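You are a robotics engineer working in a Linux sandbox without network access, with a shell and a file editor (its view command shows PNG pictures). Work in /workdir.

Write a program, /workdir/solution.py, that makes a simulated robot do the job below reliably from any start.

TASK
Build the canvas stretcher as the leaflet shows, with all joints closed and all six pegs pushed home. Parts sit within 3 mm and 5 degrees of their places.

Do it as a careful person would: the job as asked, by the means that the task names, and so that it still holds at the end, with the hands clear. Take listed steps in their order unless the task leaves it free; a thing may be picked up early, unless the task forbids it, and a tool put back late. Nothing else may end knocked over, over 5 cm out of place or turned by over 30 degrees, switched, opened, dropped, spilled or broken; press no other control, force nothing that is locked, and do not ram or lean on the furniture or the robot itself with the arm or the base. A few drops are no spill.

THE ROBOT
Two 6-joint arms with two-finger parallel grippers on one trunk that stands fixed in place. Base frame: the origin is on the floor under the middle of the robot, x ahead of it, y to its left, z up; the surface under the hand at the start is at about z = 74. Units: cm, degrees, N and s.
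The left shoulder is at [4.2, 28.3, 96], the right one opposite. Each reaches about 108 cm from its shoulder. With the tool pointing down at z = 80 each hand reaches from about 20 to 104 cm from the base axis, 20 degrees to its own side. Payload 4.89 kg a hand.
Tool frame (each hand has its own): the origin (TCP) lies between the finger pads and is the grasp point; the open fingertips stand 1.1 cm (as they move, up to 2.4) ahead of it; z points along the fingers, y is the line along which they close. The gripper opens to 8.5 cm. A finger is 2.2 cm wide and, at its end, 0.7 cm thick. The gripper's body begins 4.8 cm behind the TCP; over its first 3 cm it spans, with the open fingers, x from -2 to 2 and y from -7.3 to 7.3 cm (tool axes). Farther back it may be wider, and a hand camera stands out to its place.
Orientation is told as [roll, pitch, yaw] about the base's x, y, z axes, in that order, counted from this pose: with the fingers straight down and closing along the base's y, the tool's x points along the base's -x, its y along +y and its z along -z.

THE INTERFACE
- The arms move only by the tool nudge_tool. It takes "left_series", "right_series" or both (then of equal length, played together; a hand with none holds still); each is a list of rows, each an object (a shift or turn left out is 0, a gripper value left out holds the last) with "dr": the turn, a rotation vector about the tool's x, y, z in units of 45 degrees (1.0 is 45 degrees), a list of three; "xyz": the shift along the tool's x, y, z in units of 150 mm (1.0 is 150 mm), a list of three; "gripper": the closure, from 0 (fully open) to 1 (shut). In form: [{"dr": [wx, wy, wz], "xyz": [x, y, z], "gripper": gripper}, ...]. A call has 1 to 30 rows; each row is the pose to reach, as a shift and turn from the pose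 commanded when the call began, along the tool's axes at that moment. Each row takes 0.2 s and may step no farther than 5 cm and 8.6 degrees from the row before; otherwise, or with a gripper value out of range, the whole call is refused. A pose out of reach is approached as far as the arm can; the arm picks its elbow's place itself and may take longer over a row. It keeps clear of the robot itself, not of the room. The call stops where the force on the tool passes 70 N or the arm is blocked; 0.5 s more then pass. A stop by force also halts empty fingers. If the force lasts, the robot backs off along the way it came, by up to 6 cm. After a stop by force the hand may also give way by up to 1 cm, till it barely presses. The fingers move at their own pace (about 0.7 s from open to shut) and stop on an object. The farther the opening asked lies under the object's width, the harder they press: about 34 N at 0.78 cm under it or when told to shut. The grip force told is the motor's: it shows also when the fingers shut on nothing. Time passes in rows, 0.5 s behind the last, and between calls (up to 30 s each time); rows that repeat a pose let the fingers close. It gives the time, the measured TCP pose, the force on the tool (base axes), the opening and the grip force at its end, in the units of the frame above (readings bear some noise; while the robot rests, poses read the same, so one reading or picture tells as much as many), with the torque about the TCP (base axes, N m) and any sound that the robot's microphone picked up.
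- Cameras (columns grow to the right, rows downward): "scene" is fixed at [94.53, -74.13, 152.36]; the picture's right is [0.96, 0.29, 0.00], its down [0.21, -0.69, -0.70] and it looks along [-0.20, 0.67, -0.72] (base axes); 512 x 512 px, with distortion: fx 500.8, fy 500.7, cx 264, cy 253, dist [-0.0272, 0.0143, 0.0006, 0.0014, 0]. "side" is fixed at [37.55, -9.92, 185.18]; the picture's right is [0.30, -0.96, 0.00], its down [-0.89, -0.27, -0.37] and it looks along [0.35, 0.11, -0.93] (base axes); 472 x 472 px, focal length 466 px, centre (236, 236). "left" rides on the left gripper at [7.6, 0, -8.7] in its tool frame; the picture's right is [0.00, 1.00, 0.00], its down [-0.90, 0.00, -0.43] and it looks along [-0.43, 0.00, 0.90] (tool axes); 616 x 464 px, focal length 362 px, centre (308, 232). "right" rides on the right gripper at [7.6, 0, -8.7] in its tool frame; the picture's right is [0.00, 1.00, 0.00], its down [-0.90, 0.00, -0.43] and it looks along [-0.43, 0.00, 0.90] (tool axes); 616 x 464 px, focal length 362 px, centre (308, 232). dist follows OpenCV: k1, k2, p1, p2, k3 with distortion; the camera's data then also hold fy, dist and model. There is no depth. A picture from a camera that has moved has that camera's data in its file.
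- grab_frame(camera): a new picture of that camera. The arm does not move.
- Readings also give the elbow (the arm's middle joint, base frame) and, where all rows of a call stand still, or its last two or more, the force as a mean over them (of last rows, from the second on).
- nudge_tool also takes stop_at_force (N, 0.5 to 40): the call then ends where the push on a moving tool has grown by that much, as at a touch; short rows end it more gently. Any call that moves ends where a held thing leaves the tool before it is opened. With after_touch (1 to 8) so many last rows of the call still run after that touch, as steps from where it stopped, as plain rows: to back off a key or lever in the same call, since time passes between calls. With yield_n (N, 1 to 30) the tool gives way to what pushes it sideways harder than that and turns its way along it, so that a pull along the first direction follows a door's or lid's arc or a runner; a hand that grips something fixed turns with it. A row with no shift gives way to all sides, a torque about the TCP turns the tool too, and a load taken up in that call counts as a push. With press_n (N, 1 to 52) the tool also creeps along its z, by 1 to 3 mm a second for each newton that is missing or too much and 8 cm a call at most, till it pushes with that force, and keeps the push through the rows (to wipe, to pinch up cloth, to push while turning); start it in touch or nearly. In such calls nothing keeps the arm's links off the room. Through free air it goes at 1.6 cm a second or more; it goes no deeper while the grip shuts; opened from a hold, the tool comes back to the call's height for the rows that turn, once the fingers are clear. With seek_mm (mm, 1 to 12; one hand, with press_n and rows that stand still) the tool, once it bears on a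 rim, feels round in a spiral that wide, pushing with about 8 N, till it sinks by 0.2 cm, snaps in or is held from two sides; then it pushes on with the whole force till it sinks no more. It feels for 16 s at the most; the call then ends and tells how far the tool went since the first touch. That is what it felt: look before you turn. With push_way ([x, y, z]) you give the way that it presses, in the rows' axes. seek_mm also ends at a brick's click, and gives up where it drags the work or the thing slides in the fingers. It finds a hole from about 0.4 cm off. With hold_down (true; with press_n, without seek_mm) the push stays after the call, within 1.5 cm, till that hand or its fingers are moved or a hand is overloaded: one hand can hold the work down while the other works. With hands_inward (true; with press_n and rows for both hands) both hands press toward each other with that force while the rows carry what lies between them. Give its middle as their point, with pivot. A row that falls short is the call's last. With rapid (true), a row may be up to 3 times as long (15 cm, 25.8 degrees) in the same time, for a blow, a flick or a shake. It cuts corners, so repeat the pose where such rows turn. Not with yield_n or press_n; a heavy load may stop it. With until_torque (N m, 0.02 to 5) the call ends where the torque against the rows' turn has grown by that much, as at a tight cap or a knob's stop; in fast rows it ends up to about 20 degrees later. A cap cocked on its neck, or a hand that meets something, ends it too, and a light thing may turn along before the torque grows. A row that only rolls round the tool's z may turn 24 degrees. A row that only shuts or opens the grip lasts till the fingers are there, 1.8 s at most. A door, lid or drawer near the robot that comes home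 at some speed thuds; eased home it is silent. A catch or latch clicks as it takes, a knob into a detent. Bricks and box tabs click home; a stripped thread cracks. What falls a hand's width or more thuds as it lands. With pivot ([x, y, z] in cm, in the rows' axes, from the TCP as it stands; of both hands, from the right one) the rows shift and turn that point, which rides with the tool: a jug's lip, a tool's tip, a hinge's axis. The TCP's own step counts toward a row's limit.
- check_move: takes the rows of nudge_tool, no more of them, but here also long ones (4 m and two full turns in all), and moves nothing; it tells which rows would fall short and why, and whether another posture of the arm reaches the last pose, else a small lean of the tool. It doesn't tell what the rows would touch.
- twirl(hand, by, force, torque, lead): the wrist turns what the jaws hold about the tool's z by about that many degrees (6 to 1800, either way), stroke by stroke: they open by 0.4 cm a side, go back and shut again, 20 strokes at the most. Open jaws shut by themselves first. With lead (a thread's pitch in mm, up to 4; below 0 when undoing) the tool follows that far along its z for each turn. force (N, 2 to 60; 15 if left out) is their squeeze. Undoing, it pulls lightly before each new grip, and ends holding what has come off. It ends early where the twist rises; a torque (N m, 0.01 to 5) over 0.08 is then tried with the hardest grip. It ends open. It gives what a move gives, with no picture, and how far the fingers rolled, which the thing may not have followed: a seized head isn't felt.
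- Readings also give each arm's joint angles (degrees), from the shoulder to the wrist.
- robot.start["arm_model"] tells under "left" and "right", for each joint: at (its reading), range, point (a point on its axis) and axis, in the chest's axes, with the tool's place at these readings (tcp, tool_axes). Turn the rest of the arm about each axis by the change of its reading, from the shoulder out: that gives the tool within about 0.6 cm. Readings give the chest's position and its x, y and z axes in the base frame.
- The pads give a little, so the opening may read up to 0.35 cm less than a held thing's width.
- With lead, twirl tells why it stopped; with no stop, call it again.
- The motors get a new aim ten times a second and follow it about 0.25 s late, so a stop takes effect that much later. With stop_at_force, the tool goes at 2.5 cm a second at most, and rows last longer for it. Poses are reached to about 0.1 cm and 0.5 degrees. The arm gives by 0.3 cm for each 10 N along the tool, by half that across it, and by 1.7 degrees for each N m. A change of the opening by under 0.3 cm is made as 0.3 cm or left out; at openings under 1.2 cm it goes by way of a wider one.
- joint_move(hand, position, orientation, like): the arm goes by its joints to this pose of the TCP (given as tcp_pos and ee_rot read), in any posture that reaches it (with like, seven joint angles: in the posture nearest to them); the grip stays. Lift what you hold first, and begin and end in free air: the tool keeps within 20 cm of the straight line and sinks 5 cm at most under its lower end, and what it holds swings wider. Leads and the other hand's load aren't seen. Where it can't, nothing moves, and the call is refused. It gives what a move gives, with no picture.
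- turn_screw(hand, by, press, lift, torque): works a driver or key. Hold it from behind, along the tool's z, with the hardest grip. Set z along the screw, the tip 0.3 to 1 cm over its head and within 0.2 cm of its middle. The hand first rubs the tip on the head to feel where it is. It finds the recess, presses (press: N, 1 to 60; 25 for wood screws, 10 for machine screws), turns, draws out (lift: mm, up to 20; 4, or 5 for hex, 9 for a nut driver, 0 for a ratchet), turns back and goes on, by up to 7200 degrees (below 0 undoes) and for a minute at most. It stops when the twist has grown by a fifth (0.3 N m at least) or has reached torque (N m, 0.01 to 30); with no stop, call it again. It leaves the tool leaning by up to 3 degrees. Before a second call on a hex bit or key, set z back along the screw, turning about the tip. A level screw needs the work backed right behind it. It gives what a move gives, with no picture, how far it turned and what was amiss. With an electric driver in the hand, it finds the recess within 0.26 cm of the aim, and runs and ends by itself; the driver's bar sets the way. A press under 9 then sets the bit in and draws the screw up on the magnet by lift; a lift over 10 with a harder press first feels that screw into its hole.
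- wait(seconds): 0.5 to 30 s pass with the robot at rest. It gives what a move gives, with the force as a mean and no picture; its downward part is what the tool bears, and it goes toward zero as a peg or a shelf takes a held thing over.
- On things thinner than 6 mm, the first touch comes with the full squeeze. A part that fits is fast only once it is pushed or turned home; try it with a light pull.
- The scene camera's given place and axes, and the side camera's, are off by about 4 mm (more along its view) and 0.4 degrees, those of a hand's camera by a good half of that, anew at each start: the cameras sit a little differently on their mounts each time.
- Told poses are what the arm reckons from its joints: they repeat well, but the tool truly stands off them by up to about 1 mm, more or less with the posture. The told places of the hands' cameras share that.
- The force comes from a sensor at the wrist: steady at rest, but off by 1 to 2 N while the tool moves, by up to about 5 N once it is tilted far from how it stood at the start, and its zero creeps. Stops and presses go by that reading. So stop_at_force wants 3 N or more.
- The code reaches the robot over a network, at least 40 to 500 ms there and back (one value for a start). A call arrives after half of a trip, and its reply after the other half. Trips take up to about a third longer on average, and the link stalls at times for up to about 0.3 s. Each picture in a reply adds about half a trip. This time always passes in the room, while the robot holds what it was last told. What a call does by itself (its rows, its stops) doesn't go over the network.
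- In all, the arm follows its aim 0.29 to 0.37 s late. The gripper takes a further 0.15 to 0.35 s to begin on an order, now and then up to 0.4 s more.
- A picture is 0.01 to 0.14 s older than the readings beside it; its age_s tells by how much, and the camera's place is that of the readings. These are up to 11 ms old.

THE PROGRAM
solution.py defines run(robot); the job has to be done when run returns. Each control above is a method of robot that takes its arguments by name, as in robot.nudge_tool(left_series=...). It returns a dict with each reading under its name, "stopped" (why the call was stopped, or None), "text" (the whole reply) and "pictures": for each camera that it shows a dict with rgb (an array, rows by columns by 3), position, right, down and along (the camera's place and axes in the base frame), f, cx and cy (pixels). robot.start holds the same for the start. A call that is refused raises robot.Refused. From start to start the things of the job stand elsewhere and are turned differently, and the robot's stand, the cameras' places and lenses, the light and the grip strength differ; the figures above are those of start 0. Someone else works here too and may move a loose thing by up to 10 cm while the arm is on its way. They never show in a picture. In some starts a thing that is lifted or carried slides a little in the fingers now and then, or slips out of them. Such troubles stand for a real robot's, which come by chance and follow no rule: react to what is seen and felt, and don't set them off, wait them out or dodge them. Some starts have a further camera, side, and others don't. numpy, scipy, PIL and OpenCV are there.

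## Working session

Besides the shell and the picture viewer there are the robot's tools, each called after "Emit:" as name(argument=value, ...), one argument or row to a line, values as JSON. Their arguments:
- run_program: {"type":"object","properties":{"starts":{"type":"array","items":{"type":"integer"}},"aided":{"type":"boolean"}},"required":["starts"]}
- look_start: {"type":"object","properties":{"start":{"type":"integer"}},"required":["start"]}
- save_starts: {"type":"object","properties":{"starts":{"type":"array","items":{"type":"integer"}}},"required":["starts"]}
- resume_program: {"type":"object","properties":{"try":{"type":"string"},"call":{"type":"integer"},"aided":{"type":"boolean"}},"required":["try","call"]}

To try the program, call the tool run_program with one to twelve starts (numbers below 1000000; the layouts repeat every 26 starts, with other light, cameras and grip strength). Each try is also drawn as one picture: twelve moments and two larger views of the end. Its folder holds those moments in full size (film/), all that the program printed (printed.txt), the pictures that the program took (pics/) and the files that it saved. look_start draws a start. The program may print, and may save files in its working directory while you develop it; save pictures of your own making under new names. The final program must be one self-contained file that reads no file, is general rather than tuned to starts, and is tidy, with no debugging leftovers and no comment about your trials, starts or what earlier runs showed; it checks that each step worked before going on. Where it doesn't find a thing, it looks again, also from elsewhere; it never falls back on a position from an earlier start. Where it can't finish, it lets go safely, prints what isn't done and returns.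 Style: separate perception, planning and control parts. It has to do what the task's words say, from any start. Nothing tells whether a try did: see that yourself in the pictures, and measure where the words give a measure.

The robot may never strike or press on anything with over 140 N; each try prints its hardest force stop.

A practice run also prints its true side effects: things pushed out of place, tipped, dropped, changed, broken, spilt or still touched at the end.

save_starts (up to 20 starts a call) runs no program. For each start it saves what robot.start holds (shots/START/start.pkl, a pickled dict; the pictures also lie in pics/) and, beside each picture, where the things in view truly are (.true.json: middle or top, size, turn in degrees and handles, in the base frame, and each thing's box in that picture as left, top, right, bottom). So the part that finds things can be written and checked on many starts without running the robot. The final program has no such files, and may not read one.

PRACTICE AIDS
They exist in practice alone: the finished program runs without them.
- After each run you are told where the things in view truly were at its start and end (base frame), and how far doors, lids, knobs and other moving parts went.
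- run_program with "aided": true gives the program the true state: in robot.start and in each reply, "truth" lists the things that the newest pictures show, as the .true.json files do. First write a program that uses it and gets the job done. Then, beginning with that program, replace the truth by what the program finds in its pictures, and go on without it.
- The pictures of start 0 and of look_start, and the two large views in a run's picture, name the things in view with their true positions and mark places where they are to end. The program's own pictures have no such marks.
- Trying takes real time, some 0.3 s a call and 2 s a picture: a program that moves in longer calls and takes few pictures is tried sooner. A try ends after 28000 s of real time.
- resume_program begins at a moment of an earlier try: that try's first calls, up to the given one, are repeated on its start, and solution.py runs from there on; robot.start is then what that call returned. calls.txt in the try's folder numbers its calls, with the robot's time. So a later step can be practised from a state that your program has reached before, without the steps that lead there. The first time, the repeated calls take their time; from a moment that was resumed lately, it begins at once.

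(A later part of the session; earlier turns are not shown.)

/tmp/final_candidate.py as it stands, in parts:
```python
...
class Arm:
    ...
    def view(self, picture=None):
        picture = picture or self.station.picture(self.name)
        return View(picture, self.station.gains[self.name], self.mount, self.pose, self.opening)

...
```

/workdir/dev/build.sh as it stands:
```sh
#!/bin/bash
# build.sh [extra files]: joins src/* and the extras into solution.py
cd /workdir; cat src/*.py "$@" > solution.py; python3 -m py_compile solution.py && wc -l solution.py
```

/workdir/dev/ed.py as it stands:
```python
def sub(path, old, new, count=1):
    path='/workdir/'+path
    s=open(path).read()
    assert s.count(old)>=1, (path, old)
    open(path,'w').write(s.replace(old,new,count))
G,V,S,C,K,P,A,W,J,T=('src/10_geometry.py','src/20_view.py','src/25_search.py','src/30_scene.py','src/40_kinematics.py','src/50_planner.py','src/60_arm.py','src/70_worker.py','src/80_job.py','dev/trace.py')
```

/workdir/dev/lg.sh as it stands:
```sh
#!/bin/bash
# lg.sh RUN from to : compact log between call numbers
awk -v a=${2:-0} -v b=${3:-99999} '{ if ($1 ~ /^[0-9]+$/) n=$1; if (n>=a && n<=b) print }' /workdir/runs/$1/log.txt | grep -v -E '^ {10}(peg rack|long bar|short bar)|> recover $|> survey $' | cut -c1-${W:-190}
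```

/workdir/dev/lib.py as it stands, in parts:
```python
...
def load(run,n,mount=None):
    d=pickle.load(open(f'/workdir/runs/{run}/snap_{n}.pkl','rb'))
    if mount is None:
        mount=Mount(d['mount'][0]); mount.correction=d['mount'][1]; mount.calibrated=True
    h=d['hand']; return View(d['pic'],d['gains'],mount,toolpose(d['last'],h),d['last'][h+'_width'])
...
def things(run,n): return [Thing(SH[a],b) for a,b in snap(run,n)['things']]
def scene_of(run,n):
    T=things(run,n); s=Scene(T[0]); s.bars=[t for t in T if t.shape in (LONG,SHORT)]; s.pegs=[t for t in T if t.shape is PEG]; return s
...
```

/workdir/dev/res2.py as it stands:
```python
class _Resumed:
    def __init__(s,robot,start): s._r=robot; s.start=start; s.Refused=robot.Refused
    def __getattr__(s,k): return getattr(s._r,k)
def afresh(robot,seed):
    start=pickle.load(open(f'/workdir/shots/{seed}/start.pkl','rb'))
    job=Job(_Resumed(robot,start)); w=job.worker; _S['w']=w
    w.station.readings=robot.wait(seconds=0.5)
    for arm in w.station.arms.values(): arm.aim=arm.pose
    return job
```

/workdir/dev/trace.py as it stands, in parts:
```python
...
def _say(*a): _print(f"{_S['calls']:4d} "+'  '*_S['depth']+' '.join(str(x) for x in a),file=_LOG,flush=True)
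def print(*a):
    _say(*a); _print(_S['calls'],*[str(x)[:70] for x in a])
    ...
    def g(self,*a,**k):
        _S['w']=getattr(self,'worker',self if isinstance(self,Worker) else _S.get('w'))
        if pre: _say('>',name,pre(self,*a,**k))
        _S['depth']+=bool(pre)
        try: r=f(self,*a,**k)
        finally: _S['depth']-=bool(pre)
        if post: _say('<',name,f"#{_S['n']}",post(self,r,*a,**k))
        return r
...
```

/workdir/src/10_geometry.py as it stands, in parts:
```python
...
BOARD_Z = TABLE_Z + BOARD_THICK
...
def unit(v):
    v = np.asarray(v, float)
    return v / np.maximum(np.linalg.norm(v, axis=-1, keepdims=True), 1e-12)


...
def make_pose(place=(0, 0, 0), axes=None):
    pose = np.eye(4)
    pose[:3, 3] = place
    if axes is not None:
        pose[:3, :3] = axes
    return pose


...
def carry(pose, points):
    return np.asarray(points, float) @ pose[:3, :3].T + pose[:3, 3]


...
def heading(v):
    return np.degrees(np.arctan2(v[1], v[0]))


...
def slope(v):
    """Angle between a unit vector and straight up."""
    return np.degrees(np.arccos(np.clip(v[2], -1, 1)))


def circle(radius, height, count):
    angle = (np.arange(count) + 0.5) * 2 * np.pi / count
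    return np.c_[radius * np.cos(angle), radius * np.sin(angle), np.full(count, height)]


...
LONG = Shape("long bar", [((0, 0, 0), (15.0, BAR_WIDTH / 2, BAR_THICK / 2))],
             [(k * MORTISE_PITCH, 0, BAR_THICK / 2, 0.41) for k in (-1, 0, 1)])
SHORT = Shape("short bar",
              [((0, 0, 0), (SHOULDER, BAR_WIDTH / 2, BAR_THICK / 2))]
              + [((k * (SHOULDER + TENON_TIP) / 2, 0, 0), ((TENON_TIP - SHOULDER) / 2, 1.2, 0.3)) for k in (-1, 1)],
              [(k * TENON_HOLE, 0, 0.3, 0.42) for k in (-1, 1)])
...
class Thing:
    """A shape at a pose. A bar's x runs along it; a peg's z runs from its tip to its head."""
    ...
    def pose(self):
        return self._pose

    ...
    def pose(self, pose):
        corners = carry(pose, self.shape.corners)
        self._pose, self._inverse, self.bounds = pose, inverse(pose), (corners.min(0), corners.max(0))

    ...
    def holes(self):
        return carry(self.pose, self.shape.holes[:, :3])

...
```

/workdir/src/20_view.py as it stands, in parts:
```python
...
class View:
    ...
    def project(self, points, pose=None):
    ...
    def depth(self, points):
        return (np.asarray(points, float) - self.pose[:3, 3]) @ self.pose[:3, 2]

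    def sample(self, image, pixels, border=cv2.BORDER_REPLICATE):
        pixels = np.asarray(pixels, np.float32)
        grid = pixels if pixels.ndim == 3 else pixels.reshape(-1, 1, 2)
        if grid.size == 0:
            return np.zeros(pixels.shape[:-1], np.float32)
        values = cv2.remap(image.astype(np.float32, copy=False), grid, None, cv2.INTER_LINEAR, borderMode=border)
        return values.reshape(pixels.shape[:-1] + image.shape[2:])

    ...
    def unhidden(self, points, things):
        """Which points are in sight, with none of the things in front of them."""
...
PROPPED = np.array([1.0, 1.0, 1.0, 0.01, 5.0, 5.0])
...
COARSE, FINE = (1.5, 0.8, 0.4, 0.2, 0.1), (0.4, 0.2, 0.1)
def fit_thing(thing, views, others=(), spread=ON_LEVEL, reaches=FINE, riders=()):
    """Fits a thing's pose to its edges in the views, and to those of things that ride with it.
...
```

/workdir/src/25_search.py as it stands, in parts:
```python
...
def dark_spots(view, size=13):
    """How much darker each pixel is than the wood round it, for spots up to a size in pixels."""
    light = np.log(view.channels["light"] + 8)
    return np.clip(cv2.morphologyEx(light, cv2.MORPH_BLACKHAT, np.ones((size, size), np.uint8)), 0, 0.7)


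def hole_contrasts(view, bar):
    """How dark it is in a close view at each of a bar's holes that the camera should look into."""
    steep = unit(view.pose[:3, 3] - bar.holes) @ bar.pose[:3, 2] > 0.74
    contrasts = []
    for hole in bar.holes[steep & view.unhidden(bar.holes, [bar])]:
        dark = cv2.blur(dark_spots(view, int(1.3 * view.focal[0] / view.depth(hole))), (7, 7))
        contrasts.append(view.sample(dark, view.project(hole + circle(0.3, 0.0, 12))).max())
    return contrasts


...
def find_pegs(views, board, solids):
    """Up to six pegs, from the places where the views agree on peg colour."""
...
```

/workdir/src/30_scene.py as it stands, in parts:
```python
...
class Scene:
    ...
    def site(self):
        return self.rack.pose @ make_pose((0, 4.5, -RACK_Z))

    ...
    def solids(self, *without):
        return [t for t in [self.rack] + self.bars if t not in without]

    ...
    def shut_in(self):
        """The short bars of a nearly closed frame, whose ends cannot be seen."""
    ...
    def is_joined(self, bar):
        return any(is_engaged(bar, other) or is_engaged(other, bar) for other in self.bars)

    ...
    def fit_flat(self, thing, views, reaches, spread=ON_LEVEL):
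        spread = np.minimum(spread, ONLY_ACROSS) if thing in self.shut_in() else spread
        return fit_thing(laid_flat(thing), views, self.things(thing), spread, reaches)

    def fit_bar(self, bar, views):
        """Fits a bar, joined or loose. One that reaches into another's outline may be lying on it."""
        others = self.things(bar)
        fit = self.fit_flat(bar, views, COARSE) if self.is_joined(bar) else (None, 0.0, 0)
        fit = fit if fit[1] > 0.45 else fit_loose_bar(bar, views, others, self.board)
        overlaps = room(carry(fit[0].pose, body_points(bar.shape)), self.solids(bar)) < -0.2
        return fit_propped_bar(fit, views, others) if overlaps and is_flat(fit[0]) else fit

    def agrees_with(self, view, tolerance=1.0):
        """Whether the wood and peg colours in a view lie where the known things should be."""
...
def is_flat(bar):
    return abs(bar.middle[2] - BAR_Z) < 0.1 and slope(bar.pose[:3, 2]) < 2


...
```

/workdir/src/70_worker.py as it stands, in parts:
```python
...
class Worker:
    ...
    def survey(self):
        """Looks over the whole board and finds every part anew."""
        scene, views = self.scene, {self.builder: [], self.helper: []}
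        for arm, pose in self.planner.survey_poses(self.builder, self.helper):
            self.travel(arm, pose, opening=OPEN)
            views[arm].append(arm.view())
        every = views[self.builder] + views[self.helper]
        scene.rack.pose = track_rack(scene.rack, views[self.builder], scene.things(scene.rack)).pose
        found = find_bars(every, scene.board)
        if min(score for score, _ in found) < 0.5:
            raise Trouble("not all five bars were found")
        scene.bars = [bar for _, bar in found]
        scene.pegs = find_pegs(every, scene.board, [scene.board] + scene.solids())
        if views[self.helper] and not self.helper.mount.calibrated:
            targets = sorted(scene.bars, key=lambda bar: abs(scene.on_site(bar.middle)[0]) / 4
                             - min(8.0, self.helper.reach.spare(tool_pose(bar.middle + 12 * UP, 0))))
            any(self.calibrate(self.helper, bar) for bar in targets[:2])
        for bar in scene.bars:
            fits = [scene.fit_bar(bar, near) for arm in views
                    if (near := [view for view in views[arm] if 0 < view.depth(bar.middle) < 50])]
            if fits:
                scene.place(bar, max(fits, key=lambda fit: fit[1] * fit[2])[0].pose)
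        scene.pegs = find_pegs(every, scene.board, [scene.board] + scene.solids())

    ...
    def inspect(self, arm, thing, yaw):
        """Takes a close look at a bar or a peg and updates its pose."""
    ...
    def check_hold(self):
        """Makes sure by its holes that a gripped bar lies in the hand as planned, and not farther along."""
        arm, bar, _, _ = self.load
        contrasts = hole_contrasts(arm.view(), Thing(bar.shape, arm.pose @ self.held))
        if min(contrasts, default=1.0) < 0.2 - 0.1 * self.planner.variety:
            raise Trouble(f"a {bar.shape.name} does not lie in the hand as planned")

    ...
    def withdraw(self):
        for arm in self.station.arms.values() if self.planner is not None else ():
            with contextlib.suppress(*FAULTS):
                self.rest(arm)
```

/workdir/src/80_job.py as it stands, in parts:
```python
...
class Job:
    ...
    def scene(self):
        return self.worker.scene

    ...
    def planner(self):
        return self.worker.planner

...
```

```bash
cd /workdir/dev; cat > /tmp/e.py <<'E'
from ed import *
sub(W,'''        scene.pegs = find_pegs(every, scene.board, [scene.board] + scene.solids())

    def look(''','''        scene.pegs = find_pegs(every, scene.board, [scene.board] + scene.solids())
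        for bar in scene.bars:
            # From high above, a tenon that lies on a long bar looks much like one that is in it.
            if bar.shape is SHORT and scene.is_joined(bar) and bar not in scene.shut_in():
                self.inspect(self.builder, bar, heading(scene.site[:3, 1]))

    def look(''')
E
PYTHONPATH=.:$PYTHONPATH python /tmp/e.py; cd ..; cat > /tmp/b.py <<'E'
from lib import *
import re,os
runs=sorted(os.path.basename(p) for p in glob.glob('/workdir/runs/03[2367]_*'))[int(sys.argv[1])::2]
for run in runs:
    if not os.path.exists(f'/workdir/runs/{run}/log.txt'): continue
    for l in open(f'/workdir/runs/{run}/log.txt'):
        m=re.search(r'< join_short #(\d+)',l)
        if not m: continue
        N=int(m[1]); sc=scene_of(run,N+1); v=load(run,N)
        js=[b for b in sc.bars if b.shape is SHORT and sc.is_joined(b)]
        if not js: continue
        b=min(js,key=lambda b:np.linalg.norm(b.middle-v.pose[:3,3]))
        f=sc.fit_flat(b,[v],COARSE); r=fit_thing(f[0],[v],sc.things(b),PROPPED,FINE); g=sc.fit_bar(b,[v])
        low=carry(r[0].pose,SHORT.corners)[:,2].min()-BOARD_Z
        print(run,N,f'{f[1]:.2f} {f[2]} -> {r[1]:.2f} {r[2]} low {low:.2f} slope {slope(r[0].pose[:3,2]):.1f}',is_flat(g[0]),sc.agrees_with(v),flush=True)
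E
(PYTHONPATH=dev:$PYTHONPATH timeout 550 python /tmp/b.py 0 > /tmp/b0.txt 2>&1 & PYTHONPATH=dev:$PYTHONPATH timeout 550 python /tmp/b.py 1 > /tmp/b1.txt 2>&1; wait); cat /tmp/b0.txt /tmp/b1.txt | wc -l; grep -c False /tmp/b0.txt /tmp/b1.txt; cat /tmp/b0.txt /tmp/b1.txt | awk '{print $11, $0}' | sort -gr | head -6; echo;  cat /tmp/b0.txt /tmp/b1.txt | awk '{print $6-$3, $0}' | sort -gr | head -6; cat /tmp/b0.txt /tmp/b1.txt | awk '{print $3, $0}' | sort -g | head -3; dev/build.sh dev/trace.py
```

```text
72
/tmp/b0.txt:0
/tmp/b1.txt:0
0.5 037_start165 65 1.00 90 -> 1.00 90 low 0.19 slope 0.5 True True
0.4 037_start165 87 1.00 90 -> 1.00 90 low 0.31 slope 0.4 True True
0.4 033_start128 59 1.00 90 -> 1.00 90 low 0.24 slope 0.4 True True
0.4 033_start126 57 1.00 90 -> 0.99 89 low 0.25 slope 0.4 True True
0.3 037_start165 94 1.00 90 -> 1.00 90 low 0.21 slope 0.3 True True
0.3 037_start163 77 1.00 90 -> 1.00 90 low 0.11 slope 0.3 True True

0 037_start166 82 1.00 90 -> 1.00 90 low 0.04 slope 0.0 True True
0 037_start166 115 1.00 90 -> 1.00 90 low -0.01 slope 0.2 True True
0 037_start166 107 1.00 90 -> 1.00 90 low 0.04 slope 0.0 True True
0 037_start166 102 1.00 90 -> 1.00 90 low 0.02 slope 0.0 True True
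0 037_start165 94 1.00 90 -> 1.00 90 low 0.21 slope 0.3 True True
0 037_start165 87 1.00 90 -> 1.00 90 low 0.31 slope 0.4 True True
0.99 033_start128 47 0.99 89 -> 0.99 89 low 0.32 slope 0.1 True True
1.00 033_start122 55 1.00 90 -> 1.00 90 low 0.21 slope 0.3 True True
1.00 033_start122 64 1.00 90 -> 1.00 90 low 0.25 slope 0.1 True True
2559 solution.py
```

Emit:
run_program(
  starts=[5012,5006,5011,5016,5007,5017],
  aided=true,
)

```text
start 5012: the program ran to its end; ended at 1392 s after 756 calls; force stops 0; side effects: none; picture: runs/045_start5012/film.png
truly, at the start (base frame, cm): long stretcher bar middle [79.0, -25.0, 75.8], turned -90.0 degrees; short stretcher bar middle [63.4, 15.2, 75.8], turned 93.0 degrees; short stretcher bar middle [78.7, 38.7, 75.8], turned 89.0 degrees; short stretcher bar middle [93.5, 33.2, 75.8], turned -37.0 degrees; stretcher peg middle [68.9, -18.1, 76.3], turned -123.0 degrees; stretcher peg middle [78.1, -30.2, 76.3], turned -64.0 degrees; stretcher peg middle [68.3, -14.2, 76.3], turned 130.0 degrees; stretcher peg middle [81.1, -44.4, 76.3], turned 72.0 degrees; stretcher peg middle [69.3, -32.3, 76.3], turned 21.0 degrees; stretcher peg middle [94.4, -33.2, 76.3], turned -108.0 degrees; long stretcher bar middle [86.9, -2.2, 75.8], turned -163.0 degrees; stretcher work board middle [79.0, -1.0, 75.3], turned -90.0 degrees
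truly, at the end (base frame, cm): long stretcher bar middle [79.1, -31.8, 75.8], turned -90.0 degrees; short stretcher bar middle [92.4, -21.4, 75.8], turned 90.0 degrees; short stretcher bar middle [65.8, -21.4, 75.8], turned 90.0 degrees; short stretcher bar middle [79.1, -21.4, 75.8], turned -90.0 degrees; stretcher peg middle [79.2, -11.1, 76.5], turned -114.0 degrees; stretcher peg middle [79.1, -31.8, 76.5], turned -60.0 degrees; stretcher peg middle [65.8, -31.8, 76.5], turned 135.0 degrees; stretcher peg middle [92.5, -11.1, 76.5], turned 120.0 degrees; stretcher peg middle [65.9, -11.1, 76.5], turned 88.0 degrees; stretcher peg middle [92.4, -31.8, 76.5], turned -119.0 degrees; long stretcher bar middle [79.2, -11.0, 75.8], turned 90.0 degrees
733 The stretcher is built: all joints are closed and all six pegs are hom
real time 1189

start 5006: the program ran to its end; ended at 1260 s after 652 calls; force stops 0; side effects: none; picture: runs/045_start5006/film.png
truly, at the start (base frame, cm): long stretcher bar middle [65.7, -37.3, 75.8], turned -179.0 degrees; short stretcher bar middle [61.9, 26.3, 75.5], turned -90.0 degrees; short stretcher bar middle [79.0, 29.0, 75.8], turned -90.0 degrees; short stretcher bar middle [86.4, 30.3, 75.8], turned 98.0 degrees; stretcher peg middle [93.9, -17.2, 76.3], turned 55.0 degrees; stretcher peg middle [87.2, -10.2, 76.3], turned -167.0 degrees; stretcher peg middle [73.2, -29.5, 76.3], turned 54.0 degrees; stretcher peg middle [91.5, -37.5, 76.3], turned -65.0 degrees; stretcher peg middle [80.5, -19.7, 76.3], turned -108.0 degrees; stretcher peg middle [83.6, -44.0, 76.3], turned -177.0 degrees; long stretcher bar middle [81.0, 6.4, 75.8], turned -117.0 degrees
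truly, at the end (base frame, cm): long stretcher bar middle [79.3, -31.7, 75.8], turned 90.0 degrees; short stretcher bar middle [79.2, -21.4, 75.8], turned -90.0 degrees; short stretcher bar middle [92.5, -21.3, 75.8], turned -90.0 degrees; short stretcher bar middle [65.9, -21.5, 75.8], turned 90.0 degrees; stretcher peg middle [79.1, -11.1, 76.5], turned 60.0 degrees; stretcher peg middle [79.3, -31.7, 76.5], turned -165.0 degrees; stretcher peg middle [92.6, -31.7, 76.5], turned 45.0 degrees; stretcher peg middle [65.9, -11.2, 76.5], turned -55.0 degrees; stretcher peg middle [66.0, -31.8, 76.5], turned -135.0 degrees; stretcher peg middle [92.5, -11.0, 76.5], turned -133.0 degrees; long stretcher bar middle [79.2, -11.1, 75.8], turned -90.0 degrees
629 The stretcher is built: all joints are closed and all six pegs are hom
real time 1108

start 5011: the program ran to its end; ended at 1805 s after 963 calls; force stops 0; side effects: none; picture: runs/045_start5011/film.png
truly, at the start (base frame, cm): long stretcher bar middle [89.0, -25.0, 75.8], turned -90.0 degrees; short stretcher bar middle [79.0, 29.0, 75.8], turned -90.0 degrees; short stretcher bar middle [90.9, 32.1, 75.8], turned 101.0 degrees; short stretcher bar middle [103.1, 27.1, 75.8], turned 93.0 degrees; stretcher peg middle [75.1, -42.1, 76.3], turned -65.0 degrees; stretcher peg middle [83.1, -17.8, 76.3], turned -14.0 degrees; stretcher peg middle [91.2, -13.7, 76.3], turned 18.0 degrees; stretcher peg middle [97.1, -33.1, 76.4], turned 102.0 degrees; stretcher peg middle [85.3, -13.5, 76.3], turned 9.0 degrees; stretcher peg middle [73.5, -33.8, 76.3], turned -78.0 degrees; long stretcher bar middle [88.7, -0.7, 75.8], turned 58.0 degrees
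truly, at the end (base frame, cm): long stretcher bar middle [89.3, -31.9, 75.8], turned -90.0 degrees; short stretcher bar middle [102.5, -21.6, 75.8], turned -90.0 degrees; short stretcher bar middle [75.9, -21.6, 75.8], turned 90.0 degrees; short stretcher bar middle [89.2, -21.6, 75.8], turned 90.0 degrees; stretcher peg middle [75.9, -11.3, 76.5], turned -40.0 degrees; stretcher peg middle [102.5, -11.3, 76.5], turned 0.0 degrees; stretcher peg middle [102.6, -31.8, 76.5], turned 16.0 degrees; stretcher peg middle [75.9, -31.8, 76.5], turned 84.0 degrees; stretcher peg middle [89.3, -11.3, 76.5], turned 15.0 degrees; stretcher peg middle [89.3, -31.8, 76.5], turned -66.0 degrees; long stretcher bar middle [89.2, -11.3, 75.8], turned 90.0 degrees
191 Looking again: things are not where they were
413 Looking again: the right hand lost what it held
502 Looking again: the left hand lost what it held
877 Looking again: a peg still stands 0.8 cm proud
940 The stretcher is built: all joints are closed and all six pegs are hom
real time 1536

start 5016: the program ran to its end; ended at 1558 s after 805 calls; force stops 0; side effects: none; picture: runs/045_start5016/film.png
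truly, at the start (base frame, cm): long stretcher bar middle [81.3, -33.0, 75.8], turned -96.0 degrees; short stretcher bar middle [66.9, 29.7, 75.8], turned -52.0 degrees; short stretcher bar middle [79.0, 24.0, 75.8], turned -90.0 degrees; short stretcher bar middle [89.5, 7.5, 75.8], turned -77.0 degrees; stretcher peg middle [80.1, -15.8, 76.3], turned -112.0 degrees; stretcher peg middle [78.3, -48.4, 76.3], turned 166.0 degrees; stretcher peg middle [91.1, -20.0, 76.3], turned -129.0 degrees; stretcher peg middle [89.3, -46.4, 76.3], turned 93.0 degrees; stretcher peg middle [95.9, -42.5, 75.4], turned -145.0 degrees; stretcher peg middle [70.1, -48.6, 76.3], turned 148.0 degrees; long stretcher bar middle [70.8, -6.1, 75.8], turned -9.0 degrees; stretcher work board middle [79.0, -6.0, 75.3], turned -90.0 degrees
truly, at the end (base frame, cm): long stretcher bar middle [79.0, -36.7, 75.8], turned -90.0 degrees; short stretcher bar middle [65.6, -26.4, 75.8], turned -90.0 degrees; short stretcher bar middle [78.9, -26.4, 75.8], turned -90.0 degrees; short stretcher bar middle [92.2, -26.2, 75.8], turned -90.0 degrees; stretcher peg middle [92.2, -15.9, 76.5], turned -119.0 degrees; stretcher peg middle [65.7, -36.8, 76.5], turned 169.0 degrees; stretcher peg middle [78.9, -16.0, 76.5], turned -136.0 degrees; stretcher peg middle [79.0, -36.7, 76.5], turned 90.0 degrees; stretcher peg middle [65.6, -16.1, 76.5], turned -137.0 degrees; stretcher peg middle [92.3, -36.6, 76.5], turned 162.0 degrees; long stretcher bar middle [78.9, -16.0, 75.8], turned -90.0 degrees
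205 Looking again: the right hand lost what it held
242 Looking again: the right hand lost what it held
447 Looking again: the right hand lost what it held
782 The stretcher is built: all joints are closed and all six pegs are hom
real time 1318

start 5007: the program ran to its end; ended at 1380 s after 739 calls; force stops 0; side effects: none; picture: runs/045_start5007/film.png
truly, at the start (base frame, cm): long stretcher bar middle [89.6, -42.1, 75.8], turned -3.0 degrees; short stretcher bar middle [70.6, 30.3, 75.8], turned -117.0 degrees; short stretcher bar middle [82.2, 27.4, 75.8], turned -95.0 degrees; short stretcher bar middle [89.0, 24.0, 75.8], turned -90.0 degrees; stretcher peg middle [68.5, -26.0, 76.3], turned 146.0 degrees; stretcher peg middle [64.5, -25.3, 76.3], turned 39.0 degrees; stretcher peg middle [79.0, -16.7, 76.3], turned -36.0 degrees; stretcher peg middle [77.9, -53.1, 74.7], turned -6.0 degrees; stretcher peg middle [69.7, -20.7, 76.3], turned 140.0 degrees; stretcher peg middle [64.0, -36.2, 76.3], turned 95.0 degrees; long stretcher bar middle [71.5, -3.5, 75.8], turned -3.0 degrees; stretcher work board middle [79.0, -6.0, 75.3], turned -90.0 degrees
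truly, at the end (base frame, cm): long stretcher bar middle [79.2, -36.8, 75.8], turned 90.0 degrees; short stretcher bar middle [65.9, -26.4, 75.8], turned -90.0 degrees; short stretcher bar middle [79.2, -26.5, 75.8], turned -90.0 degrees; short stretcher bar middle [92.5, -26.4, 75.8], turned -90.0 degrees; stretcher peg middle [92.5, -36.8, 76.5], turned 142.0 degrees; stretcher peg middle [79.2, -36.7, 76.5], turned 30.0 degrees; stretcher peg middle [92.4, -16.1, 76.5], turned -43.0 degrees; stretcher peg middle [79.1, -16.1, 76.5], turned 90.0 degrees; stretcher peg middle [65.9, -36.7, 76.5], turned 59.0 degrees; stretcher peg middle [65.8, -16.1, 76.5], turned 116.0 degrees; long stretcher bar middle [79.1, -16.1, 75.8], turned -90.0 degrees
254 Looking again: the fingers met something on their way to a short bar
289 Looking again: the right hand lost what it held
716 The stretcher is built: all joints are closed and all six pegs are hom
real time 1203

start 5017: the program ran to its end; ended at 1276 s after 707 calls; force stops 0; side effects: none; picture: runs/045_start5017/film.png
truly, at the start (base frame, cm): long stretcher bar middle [89.4, -40.7, 75.8], turned 166.0 degrees; short stretcher bar middle [65.9, 37.7, 75.8], turned 96.0 degrees; short stretcher bar middle [79.0, 29.0, 75.8], turned -90.0 degrees; short stretcher bar middle [89.5, 33.6, 75.8], turned -78.0 degrees; stretcher peg middle [72.2, -45.7, 75.4], turned -97.0 degrees; stretcher peg middle [69.0, -33.6, 76.3], turned 119.0 degrees; stretcher peg middle [90.2, -12.1, 76.3], turned 154.0 degrees; stretcher peg middle [67.8, -24.8, 76.3], turned 34.0 degrees; stretcher peg middle [70.9, -29.4, 76.3], turned 115.0 degrees; stretcher peg middle [70.0, -41.8, 76.3], turned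 119.0 degrees; long stretcher bar middle [76.0, -6.9, 75.8], turned 31.0 degrees; stretcher work board middle [79.0, -1.0, 75.3], turned -90.0 degrees
truly, at the end (base frame, cm): long stretcher bar middle [79.1, -31.7, 75.8], turned 90.0 degrees; short stretcher bar middle [65.8, -21.4, 75.8], turned 90.0 degrees; short stretcher bar middle [92.4, -21.4, 75.8], turned -90.0 degrees; short stretcher bar middle [79.1, -21.4, 75.8], turned -90.0 degrees; stretcher peg middle [92.4, -11.1, 76.5], turned -57.0 degrees; stretcher peg middle [79.0, -11.1, 76.5], turned 120.0 degrees; stretcher peg middle [79.1, -31.7, 76.5], turned 135.0 degrees; stretcher peg middle [92.4, -31.7, 76.5], turned 38.0 degrees; stretcher peg middle [65.8, -31.7, 76.5], turned 96.0 degrees; stretcher peg middle [65.7, -11.0, 76.5], turned 150.0 degrees; long stretcher bar middle [79.1, -11.0, 75.8], turned 90.0 degrees
684 The stretcher is built: all joints are closed and all six pegs are hom
real time 1105
```

```bash
cd /workdir; for s in 5012 5006 5011 5016 5007 5017; do echo == $s; grep -E 'holes|PROPPED|Looking|HEARD' runs/045_start$s/log.txt | cut -c1-170; done
```

```text
== 5012
 190   holes #49 long bar [0.7] at [ 13.3   0.  -13.3] err [0.01 0.01 0.  ] tilt 0
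 208     holes #51 long bar [0.7] at [ 13.3   0.  -13.3] err [-0.03 -0.02  0.  ] tilt 0
 249   holes #56 short bar [0.7] at [  8.1 -12.5] err [-0.01  0.01 -0.03] tilt 0
 316   holes #66 short bar [0.7] at [-12.5   8.1] err [ 0.05 -0.    0.01] tilt 0
 342   holes #68 short bar [0.7] at [  8.1 -12.5] err [-0.02 -0.05  0.02] tilt 0
 390   holes #77 short bar [0.7] at [  8.1 -12.5] err [ 0.07  0.08 -0.  ] tilt 0
 416   holes #79 short bar [0.7] at [  8.1 -12.5] err [-0.01 -0.04 -0.03] tilt 0
 451   holes #85 long bar [0.7] at [16.8  3.5 -9.8] err [-0.04  0.03 -0.03] tilt 0
== 5006
 170     holes #45 long bar [0.69] at [ 13.3  -0.  -13.3] err [-0.04  0.    0.03] tilt 0
 210   holes #50 short bar [] at [  4.6 -13.3] err [-0.03  0.08  0.05] tilt 0
 277   holes #64 short bar [0.7] at [-12.5   8.1] err [ 0.   -0.02 -0.03] tilt 21
 314   holes #71 short bar [0.7] at [-12.5   8.1] err [ 0.02  0.   -0.01] tilt 0
 338   holes #73 short bar [0.7] at [  8.1 -12.5] err [-0.02  0.06 -0.07] tilt 0
 371   holes #79 long bar [0.7] at [16.8  3.5 -9.8] err [-0.01  0.04  0.02] tilt 0
== 5011
 191 Looking again: things are not where they were
 230   holes #68 long bar [] at [-13.2  -0.3  12.5] err [-0.03 -0.01 -0.01] tilt 0
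 247     holes #70 long bar [0.7] at [ 13.3  -0.  -13.3] err [ 0.01 -0.02 -0.02] tilt 0
 280   holes #75 short bar [] at [  5.7 -12.2] err [ 0.   -0.09  0.  ] tilt 0
 386   holes #99 short bar [0.7] at [-16.3   4.3] err [-0.09  0.26 -0.02] tilt 0
 412   holes #101 short bar [0.7] at [-12.5   8.1] err [-0.04 -0.03  0.01] tilt 0
 413 Looking again: the right hand lost what it held
 447   holes #114 short bar [0.7] at [-12.5   8.1] err [ 0.02 -0.05  0.04] tilt 0
 500   holes #125 short bar [0.7] at [-12.5   8.1] err [-0.09  0.06  0.01] tilt 0
 502 Looking again: the left hand lost what it held
 542   holes #139 short bar [0.7] at [-12.5   8.1] err [-0.05  0.02  0.06] tilt 0
 597   holes #148 long bar [0.7] at [  7.3  -6.  -19.3] err [-0.09 -0.02 -0.04] tilt 0
 877 Looking again: a peg still stands 0.8 cm proud
== 5016
 120   holes #37 long bar [0.7] at [-13.3   0.   13.3] err [-0.01  0.17 -0.03] tilt 0
 145     holes #39 long bar [0.7] at [-13.3   0.   13.3] err [-0.06  0.09 -0.07] tilt 0
 181   holes #44 short bar [0.7] at [-12.5   8.1] err [-0.07  0.01  0.1 ] tilt 0
 204   holes #46 short bar [0.7] at [  8.1 -12.5] err [-0.05  0.1   0.03] tilt 0
 205 Looking again: the right hand lost what it held
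 241   holes #58 short bar [0.7] at [  8.1 -12.5] err [-0.04  0.2   0.04] tilt 0
 242 Looking again: the right hand lost what it held
 313   holes #80 short bar [0.7] at [  8.1 -12.5] err [ 0.03  0.14 -0.  ] tilt 0
 388   holes #93 short bar [0.7] at [-10.6   7.2] err [-0.09  0.16  0.01] tilt 0
 426   holes #99 short bar [0.61] at [-12.5   8.1] err [-0.03 -0.04  0.06] tilt 0
 446   holes #101 short bar [0.7] at [-12.5   8.1] err [-0.09  0.13  0.  ] tilt 0
 447 Looking again: the right hand lost what it held
 485   holes #115 short bar [0.7] at [  8.1 -12.5] err [-0.13  0.13  0.05] tilt 0
 537   holes #124 long bar [0.7] at [16.8  3.5 -9.8] err [-0.02  0.13 -0.01] tilt 0
== 5007
 205   holes #53 long bar [0.69] at [ 13.3  -0.  -13.3] err [-0.04  0.01 -0.02] tilt 0
 220     holes #55 long bar [0.7] at [-19.3  -6.    7.3] err [-0.04  0.03 -0.05] tilt 0
 254 Looking again: the fingers met something on their way to a short bar
 288   holes #71 short bar [0.7] at [  6.8 -11. ] err [-0.02 -0.03  0.01] tilt 0
 289 Looking again: the right hand lost what it held
 325   holes #83 short bar [0.7] at [  6.8 -11. ] err [-0.05  0.07  0.02] tilt 0
 391   holes #95 short bar [] at [  4.6 -13.3] err [-0.07  0.04  0.02] tilt 0
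 442   holes #103 short bar [0.7] at [  7.7 -12.2] err [-0.06  0.04  0.03] tilt 0
 482   holes #110 long bar [0.7] at [16.8  3.5 -9.8] err [0.03 0.02 0.1 ] tilt 0
== 5017
 172   holes #45 long bar [0.7] at [-13.3  -0.   13.3] err [-0.12  0.06  0.02] tilt 0
 197     holes #47 long bar [0.7] at [  7.3  -6.  -19.3] err [ 0.    0.06 -0.06] tilt 0
 229   holes #52 short bar [] at [  4.6 -13.3] err [-0.11 -0.12  0.  ] tilt 0
 295   holes #62 short bar [0.7] at [-12.5   8.1] err [-0.08 -0.02 -0.02] tilt 0
 317   holes #64 short bar [0.7] at [  8.1 -12.5] err [-0.07 -0.    0.  ] tilt 0
 370   holes #72 short bar [0.7] at [  6.8 -11. ] err [-0.13 -0.    0.04] tilt 0
 411   holes #81 long bar [0.7] at [-9.8  3.5 16.8] err [-0.    0.06  0.02] tilt 0
```

```bash
cd /workdir; W=220 dev/lg.sh 045_start5011 845 945 | grep -v '^ *\['; echo; W=220 dev/lg.sh 045_start5007 235 320| grep -v '^ *\['
```

```text
 848   · right {'stop_at_force': 8} stopped in row 15 (rig dF [0.7 0.2 0.3] miss [ 0.023 -0.056  1.249] w 1.34 
 851   held peg #179 tip moved [-0.036 -0.005  0.018] axis [-0.  0.  0.]
 857   · right {'stop_at_force': 8} stopped in row 15 (rig dF [0.9 0.6 0.7] miss [0.04  0.017 1.255] w 1.34 
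 860   held peg #180 tip moved [-0.015  0.005  0.004] axis [-0.  0.  0.]
 866   · right {'stop_at_force': 8} stopped in row 23 (rig dF [ 0.  -0.4  0.5] miss [0.022 0.058 0.621] w 1.34 
 868 > press_peg ('second', 1)
 875   · right {'stop_at_force': 5} stopped in row 12 (rig dF [-0.1 -0.6  1.6] miss [0.047 0.025 1.668] w 0.0 
 875   > press 48 at [102.   -10.95  81.48]
 876     · right {'press_n': 48}  dF [ 1.4 -2.7 44. ] miss [ 0.24  0.06 -0.15] w 0.0 
 876   < press #180 [102.24 -10.89  81.33] F [ 3.8 -3.8 47.1]
 877 Looking again: a peg still stands 0.8 cm proud
 877 > recover w 0.0 
 901 < survey #190 
 901 > join_second 
 905   < review #192 A [0.22 1.75 75.80 yaw 0.06] rack [89.07 -38.11 76.60 yaw 0.20] gaps {0: 0.051, 1: 0.132, -1: -0.03} tips [-0.1, -0.09, -0.17] B [[-0.12, -0.12, -0.12], [0.02, 0.1, 0.18]] lean -0.038
 917   < take #192 right w 3.39 open 5.4 cost 4.9 at [ 93.45 -11.11  77.69] yaw 0 lean 15 F [ 0.1 -0.2  2.5]
 918   · right {'stop_at_force': 6} stopped in row 8 (righ dF [ 0.4  1.9 -0.9] miss [-0.018  0.26  -0.01 ] w 3.39 
 925   < review #194 A [0.22 1.73 75.80 yaw 0.03] rack [89.08 -38.09 76.60 yaw 0.21] gaps {0: -0.02, 1: -0.028, -1: -0.012} tips [-0.06, -0.06, -0.07] B [[-0.03, -0.03, -0.03], [-0.03, -0.04, -0.05]] lean -0.036
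 925 > press_peg ('second', 1)
 932   · right {'stop_at_force': 5} stopped in row 18 (rig dF [ 0.  -0.2  2. ] miss [-0.001  0.003  0.668] w 0.0 
 932   > press 48 at [102.08 -11.63  80.48]
 933     · right {'press_n': 48}  dF [-9.8 -1.4 45.1] miss [-0.03  0.01 -0.13] w 0.0 
 933   < press #194 [102.05 -11.62  80.35] F [-8.8 -2.  47.7]
 934 > square_up 
 940   < review #196 A [0.23 1.74 75.80 yaw 0.07] rack [89.11 -38.08 76.60 yaw 0.16] gaps {0: -0.028, 1: -0.026, -1: -0.031} tips [-0.11, -0.07, -0.12] B [[-0.06, -0.06, -0.06], [-0.06, -0.06, -0.05]] lean -0.069
 940 The stretcher is built: all joints are closed and all six pegs are home.

 241   < take #57 right w 3.4 open 5.4 cost 2.8 at [ 68.26 -33.75  77.47] yaw 1 lean 0 F [-0.4  0.6  0.4]
 247   < review #58 A [-6.61 1.79 75.80 yaw 0.10] rack [78.99 -42.96 76.60 yaw 0.08] gaps {}
 247 > bring short bar[88.95 24.06 75.80 yaw 90.11]
 250   < inspect #59 left short bar [88.96 24.01 75.80 yaw 90.21] err [-0.04  0.01  0.  ] tilt 0
 254   · left {'stop_at_force': 8} stopped in row 8 (left dF [-0.2 -0.4  1. ] miss [-0.01   0.077  1.18 ] w 5.45 
 254 Looking again: the fingers met something on their way to a short bar
 254 > recover w 5.45 
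 278 < survey #69 
 278 > bring short bar[86.40 14.69 75.80 yaw 90.50]
 280   < inspect #70 right short bar [86.35 14.71 75.80 yaw 90.39] err [-0.05  0.01 -0.  ] tilt 0
 287   < take #70 right w 3.4 open 5.4 cost 3.9 at [86.41 11.32 77.75] yaw -270 lean 30 F [ 0.9  2.3 -0.4]
 288   holes #71 short bar [0.7] at [  6.8 -11. ] err [-0.02 -0.03  0.01] tilt 0
 289   · right {} stopped in row 5 (righ dF [ 0.1 -0.3 -1.1] miss [-0.03   0.05   0.038] w 2.23 
 289 Looking again: the right hand lost what it held
 289 > recover w 2.23 
 314 < survey #81 
 314 > bring short bar[86.28 14.24 75.80 yaw 89.44]
 316   < inspect #82 right short bar [86.27 14.25 75.80 yaw 89.40] err [-0.03  0.05  0.  ] tilt 0
```

```bash
cd /workdir; cat > /tmp/d.py <<'E'
from lib import *
import re,os
def hc(view,bar,lim):
    steep = unit(view.pose[:3, 3] - bar.holes) @ bar.pose[:3, 2]
    out=[]
    for hole,s in zip(bar.holes[view.unhidden(bar.holes, [bar])],steep[view.unhidden(bar.holes, [bar])]):
        if s<lim: continue
        dark = cv2.blur(dark_spots(view, int(1.3 * view.focal[0] / view.depth(hole))), (7, 7))
        out.append((round(float(s),2),round(float(view.sample(dark, view.project(hole + circle(0.3, 0.0, 12))).max()),2)))
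    return out
for run in sorted(os.path.basename(p) for p in glob.glob('/workdir/runs/045_*')):
    for l in open(f'/workdir/runs/{run}/log.txt'):
        m=re.search(r'holes #(\d+) (\w+ bar)',l)
        if not m: continue
        N=int(m[1]); v=load(run,N); T=[t for t in things(run,N) if t.shape.name==m[2]]
        b=min(T,key=lambda t:np.linalg.norm(t.middle-v.tool[:3,3]))
        res=[]
        for dx in (-8,-5.7,-3,-1.5,-1,1,1.5,3,5.7,8):
            c=hc(v,Thing(b.shape,b.pose@make_pose((dx,0,0))),0.5); res.append(min([x[1] for x in c],default=np.nan))
        print(run[-4:],N,m[2][:4],hc(v,b,0.3),np.array(res))
E
PYTHONPATH=dev:$PYTHONPATH python /tmp/d.py;  W=220 dev/lg.sh 045_start5011 590 848 | grep -v '^ *\[' | grep -E 'review|join_|swing|line_up|press #|set_peg|close_gap'
```

```text
5006 45 long [(0.78, 0.69)] [0.11 0.1  0.09 0.06 0.03 0.03 0.05 0.07 0.1  0.1 ]
5006 50 shor [(0.65, 0.7)] [ nan  nan 0.09 0.51 0.12 0.11 0.21 0.1   nan  nan]
5006 64 shor [(1.0, 0.7)] [0.06 0.07 0.11 0.37 0.06  nan  nan  nan 0.05 0.04]
5006 71 shor [(1.0, 0.7)] [0.09 0.12 0.13 0.49 0.16 0.12  nan  nan 0.09 0.03]
5006 73 shor [(1.0, 0.7)] [0.08 0.09  nan  nan  nan 0.11 0.24 0.12 0.12 0.02]
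5006 79 long [(0.92, 0.7)] [0.09 0.11 0.07 0.07 0.09 0.12 0.11 0.13 0.1  0.11]
5007 53 long [(0.77, 0.69)] [0.06 0.13 0.12 0.13 0.11 0.14 0.13 0.07 0.07 0.13]
5007 55 long [(0.56, 0.65), (1.0, 0.7)] [0.1  0.12 0.13 0.12 0.13 0.07 0.08 0.09 0.12 0.12]
5007 71 shor [(0.79, 0.7)] [ nan  nan  nan 0.7  0.14 0.15 0.41 0.13  nan  nan]
5007 83 shor [(0.79, 0.7)] [ nan  nan  nan 0.7  0.16 0.14 0.39 0.13  nan  nan]
5007 95 shor [(0.62, 0.7)] [ nan  nan 0.16 0.16 0.12 0.16 0.21  nan  nan  nan]
5007 103 shor [(0.96, 0.7)] [ nan  nan  nan  nan 0.15 0.2  0.35 0.15 0.12 0.13]
5007 110 long [(0.91, 0.7)] [0.1  0.13 0.12 0.14 0.14 0.13 0.13 0.08 0.11 0.11]
5011 68 long [(0.58, 0.7)] [0.11 0.11  nan 0.08 0.08 0.16 0.12 0.07 0.11 0.11]
5011 70 long [(0.77, 0.7)] [0.08 0.1  0.08 0.03 0.06 0.06 0.04 0.06 0.08 0.11]
5011 75 shor [(0.72, 0.7)] [ nan  nan  nan 0.62 0.07 0.17 0.36 0.14  nan  nan]
5011 99 shor [] [0.08 0.1  0.08 0.4  0.15  nan  nan  nan  nan  nan]
5011 101 shor [(1.0, 0.7)] [0.04 0.07 0.08 0.26 0.14  nan  nan  nan 0.09 0.07]
5011 114 shor [(1.0, 0.7)] [0.07 0.07 0.08 0.23 0.12  nan  nan  nan 0.08 0.06]
5011 125 shor [(1.0, 0.7)] [0.08 0.1  0.1  0.44 0.24  nan  nan  nan 0.07 0.05]
5011 139 shor [(1.0, 0.7)] [0.1  0.08 0.11 0.38 0.23  nan  nan  nan 0.07 0.05]
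5011 148 long [(1.0, 0.7), (0.55, 0.7)] [0.1  0.13 0.06 0.08 0.09 0.1  0.11 0.11 0.1  0.14]
5012 49 long [(0.76, 0.7)] [0.12 0.11 0.11 0.13 0.15 0.14 0.11 0.11 0.11 0.1 ]
5012 51 long [(0.76, 0.7)] [0.09 0.13 0.12 0.07 0.13 0.09 0.07 0.09 0.09 0.13]
5012 56 shor [(1.0, 0.7)] [0.04 0.05  nan  nan  nan 0.14 0.29 0.15 0.05 0.06]
5012 66 shor [(1.0, 0.7)] [0.08 0.14 0.12 0.3  0.15  nan  nan  nan 0.09 0.05]
5012 68 shor [(1.0, 0.7)] [0.07 0.11  nan  nan  nan 0.12 0.3  0.13 0.1  0.12]
5012 77 shor [(1.0, 0.7)] [0.05 0.04  nan  nan  nan 0.17 0.32 0.11 0.11 0.05]
5012 79 shor [(1.0, 0.7)] [0.03 0.03  nan  nan  nan 0.19 0.27 0.13 0.12 0.08]
5012 85 long [(0.9, 0.7)] [0.12 0.1  0.1  0.13 0.14 0.15 0.14 0.15 0.13 0.1 ]
5016 37 long [(0.78, 0.7)] [0.07 0.05 0.08 0.08 0.05 0.12 0.15 0.08 0.08 0.06]
5016 39 long [(0.78, 0.7)] [0.11 0.1  0.1  0.03 0.05 0.04 0.04 0.07 0.11 0.1 ]
5016 44 shor [(1.0, 0.7)] [0.05 0.11 0.11 0.4  0.17  nan  nan  nan 0.09 0.04]
5016 46 shor [(1.0, 0.7)] [0.04 0.09  nan  nan  nan 0.15 0.27 0.11 0.1  0.07]
5016 58 shor [(1.0, 0.7)] [0.03 0.09  nan  nan  nan 0.15 0.29 0.1  0.1  0.07]
5016 80 shor [(1.0, 0.7)] [0.05 0.1   nan  nan  nan 0.13 0.23 0.1  0.08 0.06]
5016 93 shor [(0.88, 0.7)] [0.06 0.07 0.1  0.27 0.26 0.1  0.16  nan  nan 0.04]
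5016 99 shor [(1.0, 0.61)] [0.04 0.04 0.09 0.38 0.16  nan  nan  nan 0.04 0.01]
5016 101 shor [(1.0, 0.7)] [0.03 0.06 0.12 0.28 0.11  nan  nan  nan 0.03 0.02]
5016 115 shor [(1.0, 0.7)] [0.01 0.03  nan  nan  nan 0.17 0.35 0.1  0.06 0.06]
5016 124 long [(0.92, 0.7)] [0.08 0.08 0.1  0.12 0.14 0.1  0.12 0.08 0.09 0.08]
5017 45 long [(0.77, 0.7)] [0.07 0.06 0.08 0.11 0.2  0.15 0.13 0.06 0.08 0.06]
5017 47 long [(1.0, 0.7), (0.57, 0.64)] [0.13 0.1  0.07 0.08 0.06 0.12 0.12 0.13 0.12 0.07]
5017 52 shor [(0.62, 0.7)] [ nan  nan 0.13 0.19 0.13 0.2  0.33  nan  nan  nan]
5017 62 shor [(1.0, 0.7)] [0.1  0.13 0.12 0.44 0.24  nan  nan  nan 0.1  0.06]
5017 64 shor [(1.0, 0.7)] [0.09 0.09  nan  nan  nan 0.16 0.33 0.12 0.1  0.11]
5017 72 shor [(0.8, 0.7)] [ nan  nan  nan 0.62 0.11 0.12 0.47 0.09  nan  nan]
5017 81 long [(0.91, 0.7)] [0.1  0.13 0.13 0.11 0.11 0.12 0.12 0.07 0.1  0.13]
 606 > join_second 
 611   < review #150 A [0.11 1.75 75.80 yaw 0.13] rack [89.04 -38.08 76.60 yaw 0.14] gaps {-1: 0.167, 0: 0.023, 1: -0.022} tips [0.02, -0.02, -0.27] B [[0.05, 0.05, 0.05], [4.6, 4.67, 4.75]]
 611   > swing_short 1 0.265
 611   > swing_short 0 -0.243
 626 > join_second 
 631   < review #152 A [0.12 1.72 75.80 yaw 0.05] rack [89.03 -38.03 76.60 yaw 0.16] gaps {-1: 0.163, 0: 0.02, 1: 0.024} tips [0.01, -0.24, -0.32] B [[0.01, 0.01, 0.01], [4.59, 4.68, 4.78]]
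 631   > swing_short 1 0.319
 631   > swing_short -1 -0.325
 646 > join_second 
 651   < review #154 A [0.16 1.75 75.80 yaw -0.01] rack [89.06 -38.07 76.60 yaw 0.19] gaps {-1: 0.141, 0: -0.009, 1: -0.014} tips [-0.44, -0.31, -0.38] B [[-0.06, -0.06, -0.06], [4.53, 4.64, 4.75]]
 651   > swing_short 1 0.384
 670   < line_up #158 [-0.02  -0.025  0.     0.     0.    -0.213]
 680   < review #160 A [0.16 1.73 75.80 yaw 0.05] rack [89.01 -38.10 76.60 yaw 0.09] gaps {-1: -0.017, 0: -0.024, 1: -0.031} tips [-0.1, -0.1, -0.09] B [[-0.09, -0.09, -0.09], [-0.04, -0.05, -0.05]] lean -0.063
 680 > set_peg [ 89.162 -31.862  76.7  ]
 707   < press #163 [ 89.21 -31.83  80.2 ] F [-15.8  -0.2  48.8]
 708 > set_peg [ 75.867 -31.87   76.7  ]
 738   < press #166 [ 75.92 -31.87  80.2 ] F [-13.1  -0.6  48.9]
 739 > set_peg [102.465 -31.729  76.7  ]
 770   < press #169 [102.49 -31.86  80.42] F [-7.2  2.2 48. ]
 771 > set_peg [ 89.028 -11.348  76.7  ]
 800   < press #172 [ 89.03 -11.24  80.2 ] F [-12.8  -2.1  47.8]
 801 > set_peg [ 75.764 -11.276  76.7  ]
 829   < press #175 [ 75.85 -11.11  80.21] F [-13.6  -3.3  48. ]
 830 > set_peg [102.402 -11.041  76.7  ]
```

```bash
cd /workdir/dev; cat > /tmp/e.py <<'E'
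from ed import *
sub(S,'@ bar.pose[:3, 2] > 0.74','@ bar.pose[:3, 2] > 0.5')
sub(W,'< 0.2 - 0.1 * self.planner.variety','< 0.3 - 0.1 * self.planner.variety')
E
PYTHONPATH=.:$PYTHONPATH python /tmp/e.py; cd ..; cat > /tmp/x1.py <<'E'
def run(robot):
    job=afresh(robot,5012); w=job.worker
    todo={SHORT:[0,4.0,0,-3.0],LONG:[4.5]}
    ins=w.inspect; f0=w.fetch
    def fetch(thing,plan):
        def inspect(arm,t,y):
            ins(arm,t,y)
            if todo.get(t.shape):
                d=todo[t.shape].pop(0); t.pose=t.pose@make_pose((d,0,0)); _say('=== FAKE SHIFT',d)
        w.inspect=inspect
        try: return f0(thing,plan)
        finally: w.inspect=ins
    w.fetch=fetch
    job.run(); w.withdraw()
E
dev/build.sh dev/trace.py dev/res2.py /tmp/x1.py
```

```text
2582 solution.py
```

Emit:
resume_program(
  try="039_start5012",
  call=336,
  aided=true,
)

```text
start 5012: the program ran to its end; ended at 1708 s after 570 calls; force stops 0; side effects: none; picture: runs/046_start5012/film.png
truly, at the start (base frame, cm): long stretcher bar middle [79.0, -25.0, 75.8], turned -90.0 degrees; short stretcher bar middle [63.4, 15.2, 75.8], turned 93.0 degrees; short stretcher bar middle [78.7, 38.7, 75.8], turned 89.0 degrees; short stretcher bar middle [93.5, 33.2, 75.8], turned -37.0 degrees; stretcher peg middle [68.9, -18.1, 76.3], turned -123.0 degrees; stretcher peg middle [78.1, -30.2, 76.3], turned -64.0 degrees; stretcher peg middle [68.3, -14.2, 76.3], turned 130.0 degrees; stretcher peg middle [81.1, -44.4, 76.3], turned 72.0 degrees; stretcher peg middle [69.3, -32.3, 76.3], turned 21.0 degrees; stretcher peg middle [94.4, -33.2, 76.3], turned -108.0 degrees; long stretcher bar middle [86.9, -2.2, 75.8], turned -163.0 degrees; stretcher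 work board middle [79.0, -1.0, 75.3], turned -90.0 degrees
truly, at the end (base frame, cm): long stretcher bar middle [79.1, -31.7, 75.8], turned -90.0 degrees; short stretcher bar middle [92.4, -21.4, 75.8], turned 90.0 degrees; short stretcher bar middle [65.8, -21.4, 75.8], turned 90.0 degrees; short stretcher bar middle [79.1, -21.5, 75.8], turned -90.0 degrees; stretcher peg middle [79.1, -11.1, 76.5], turned -135.0 degrees; stretcher peg middle [65.8, -11.1, 76.5], turned -45.0 degrees; stretcher peg middle [92.4, -31.7, 76.5], turned 151.0 degrees; stretcher peg middle [92.4, -11.1, 76.5], turned 112.0 degrees; stretcher peg middle [65.8, -31.8, 76.5], turned 47.0 degrees; stretcher peg middle [79.1, -31.7, 76.5], turned -105.0 degrees; long stretcher bar middle [79.1, -11.1, 75.8], turned 90.0 degrees
94 Looking again: a short bar does not lie in the hand as planned
163 Looking again: a short bar does not lie in the hand as planned
261 Looking again: a long bar does not lie in the hand as planned
```

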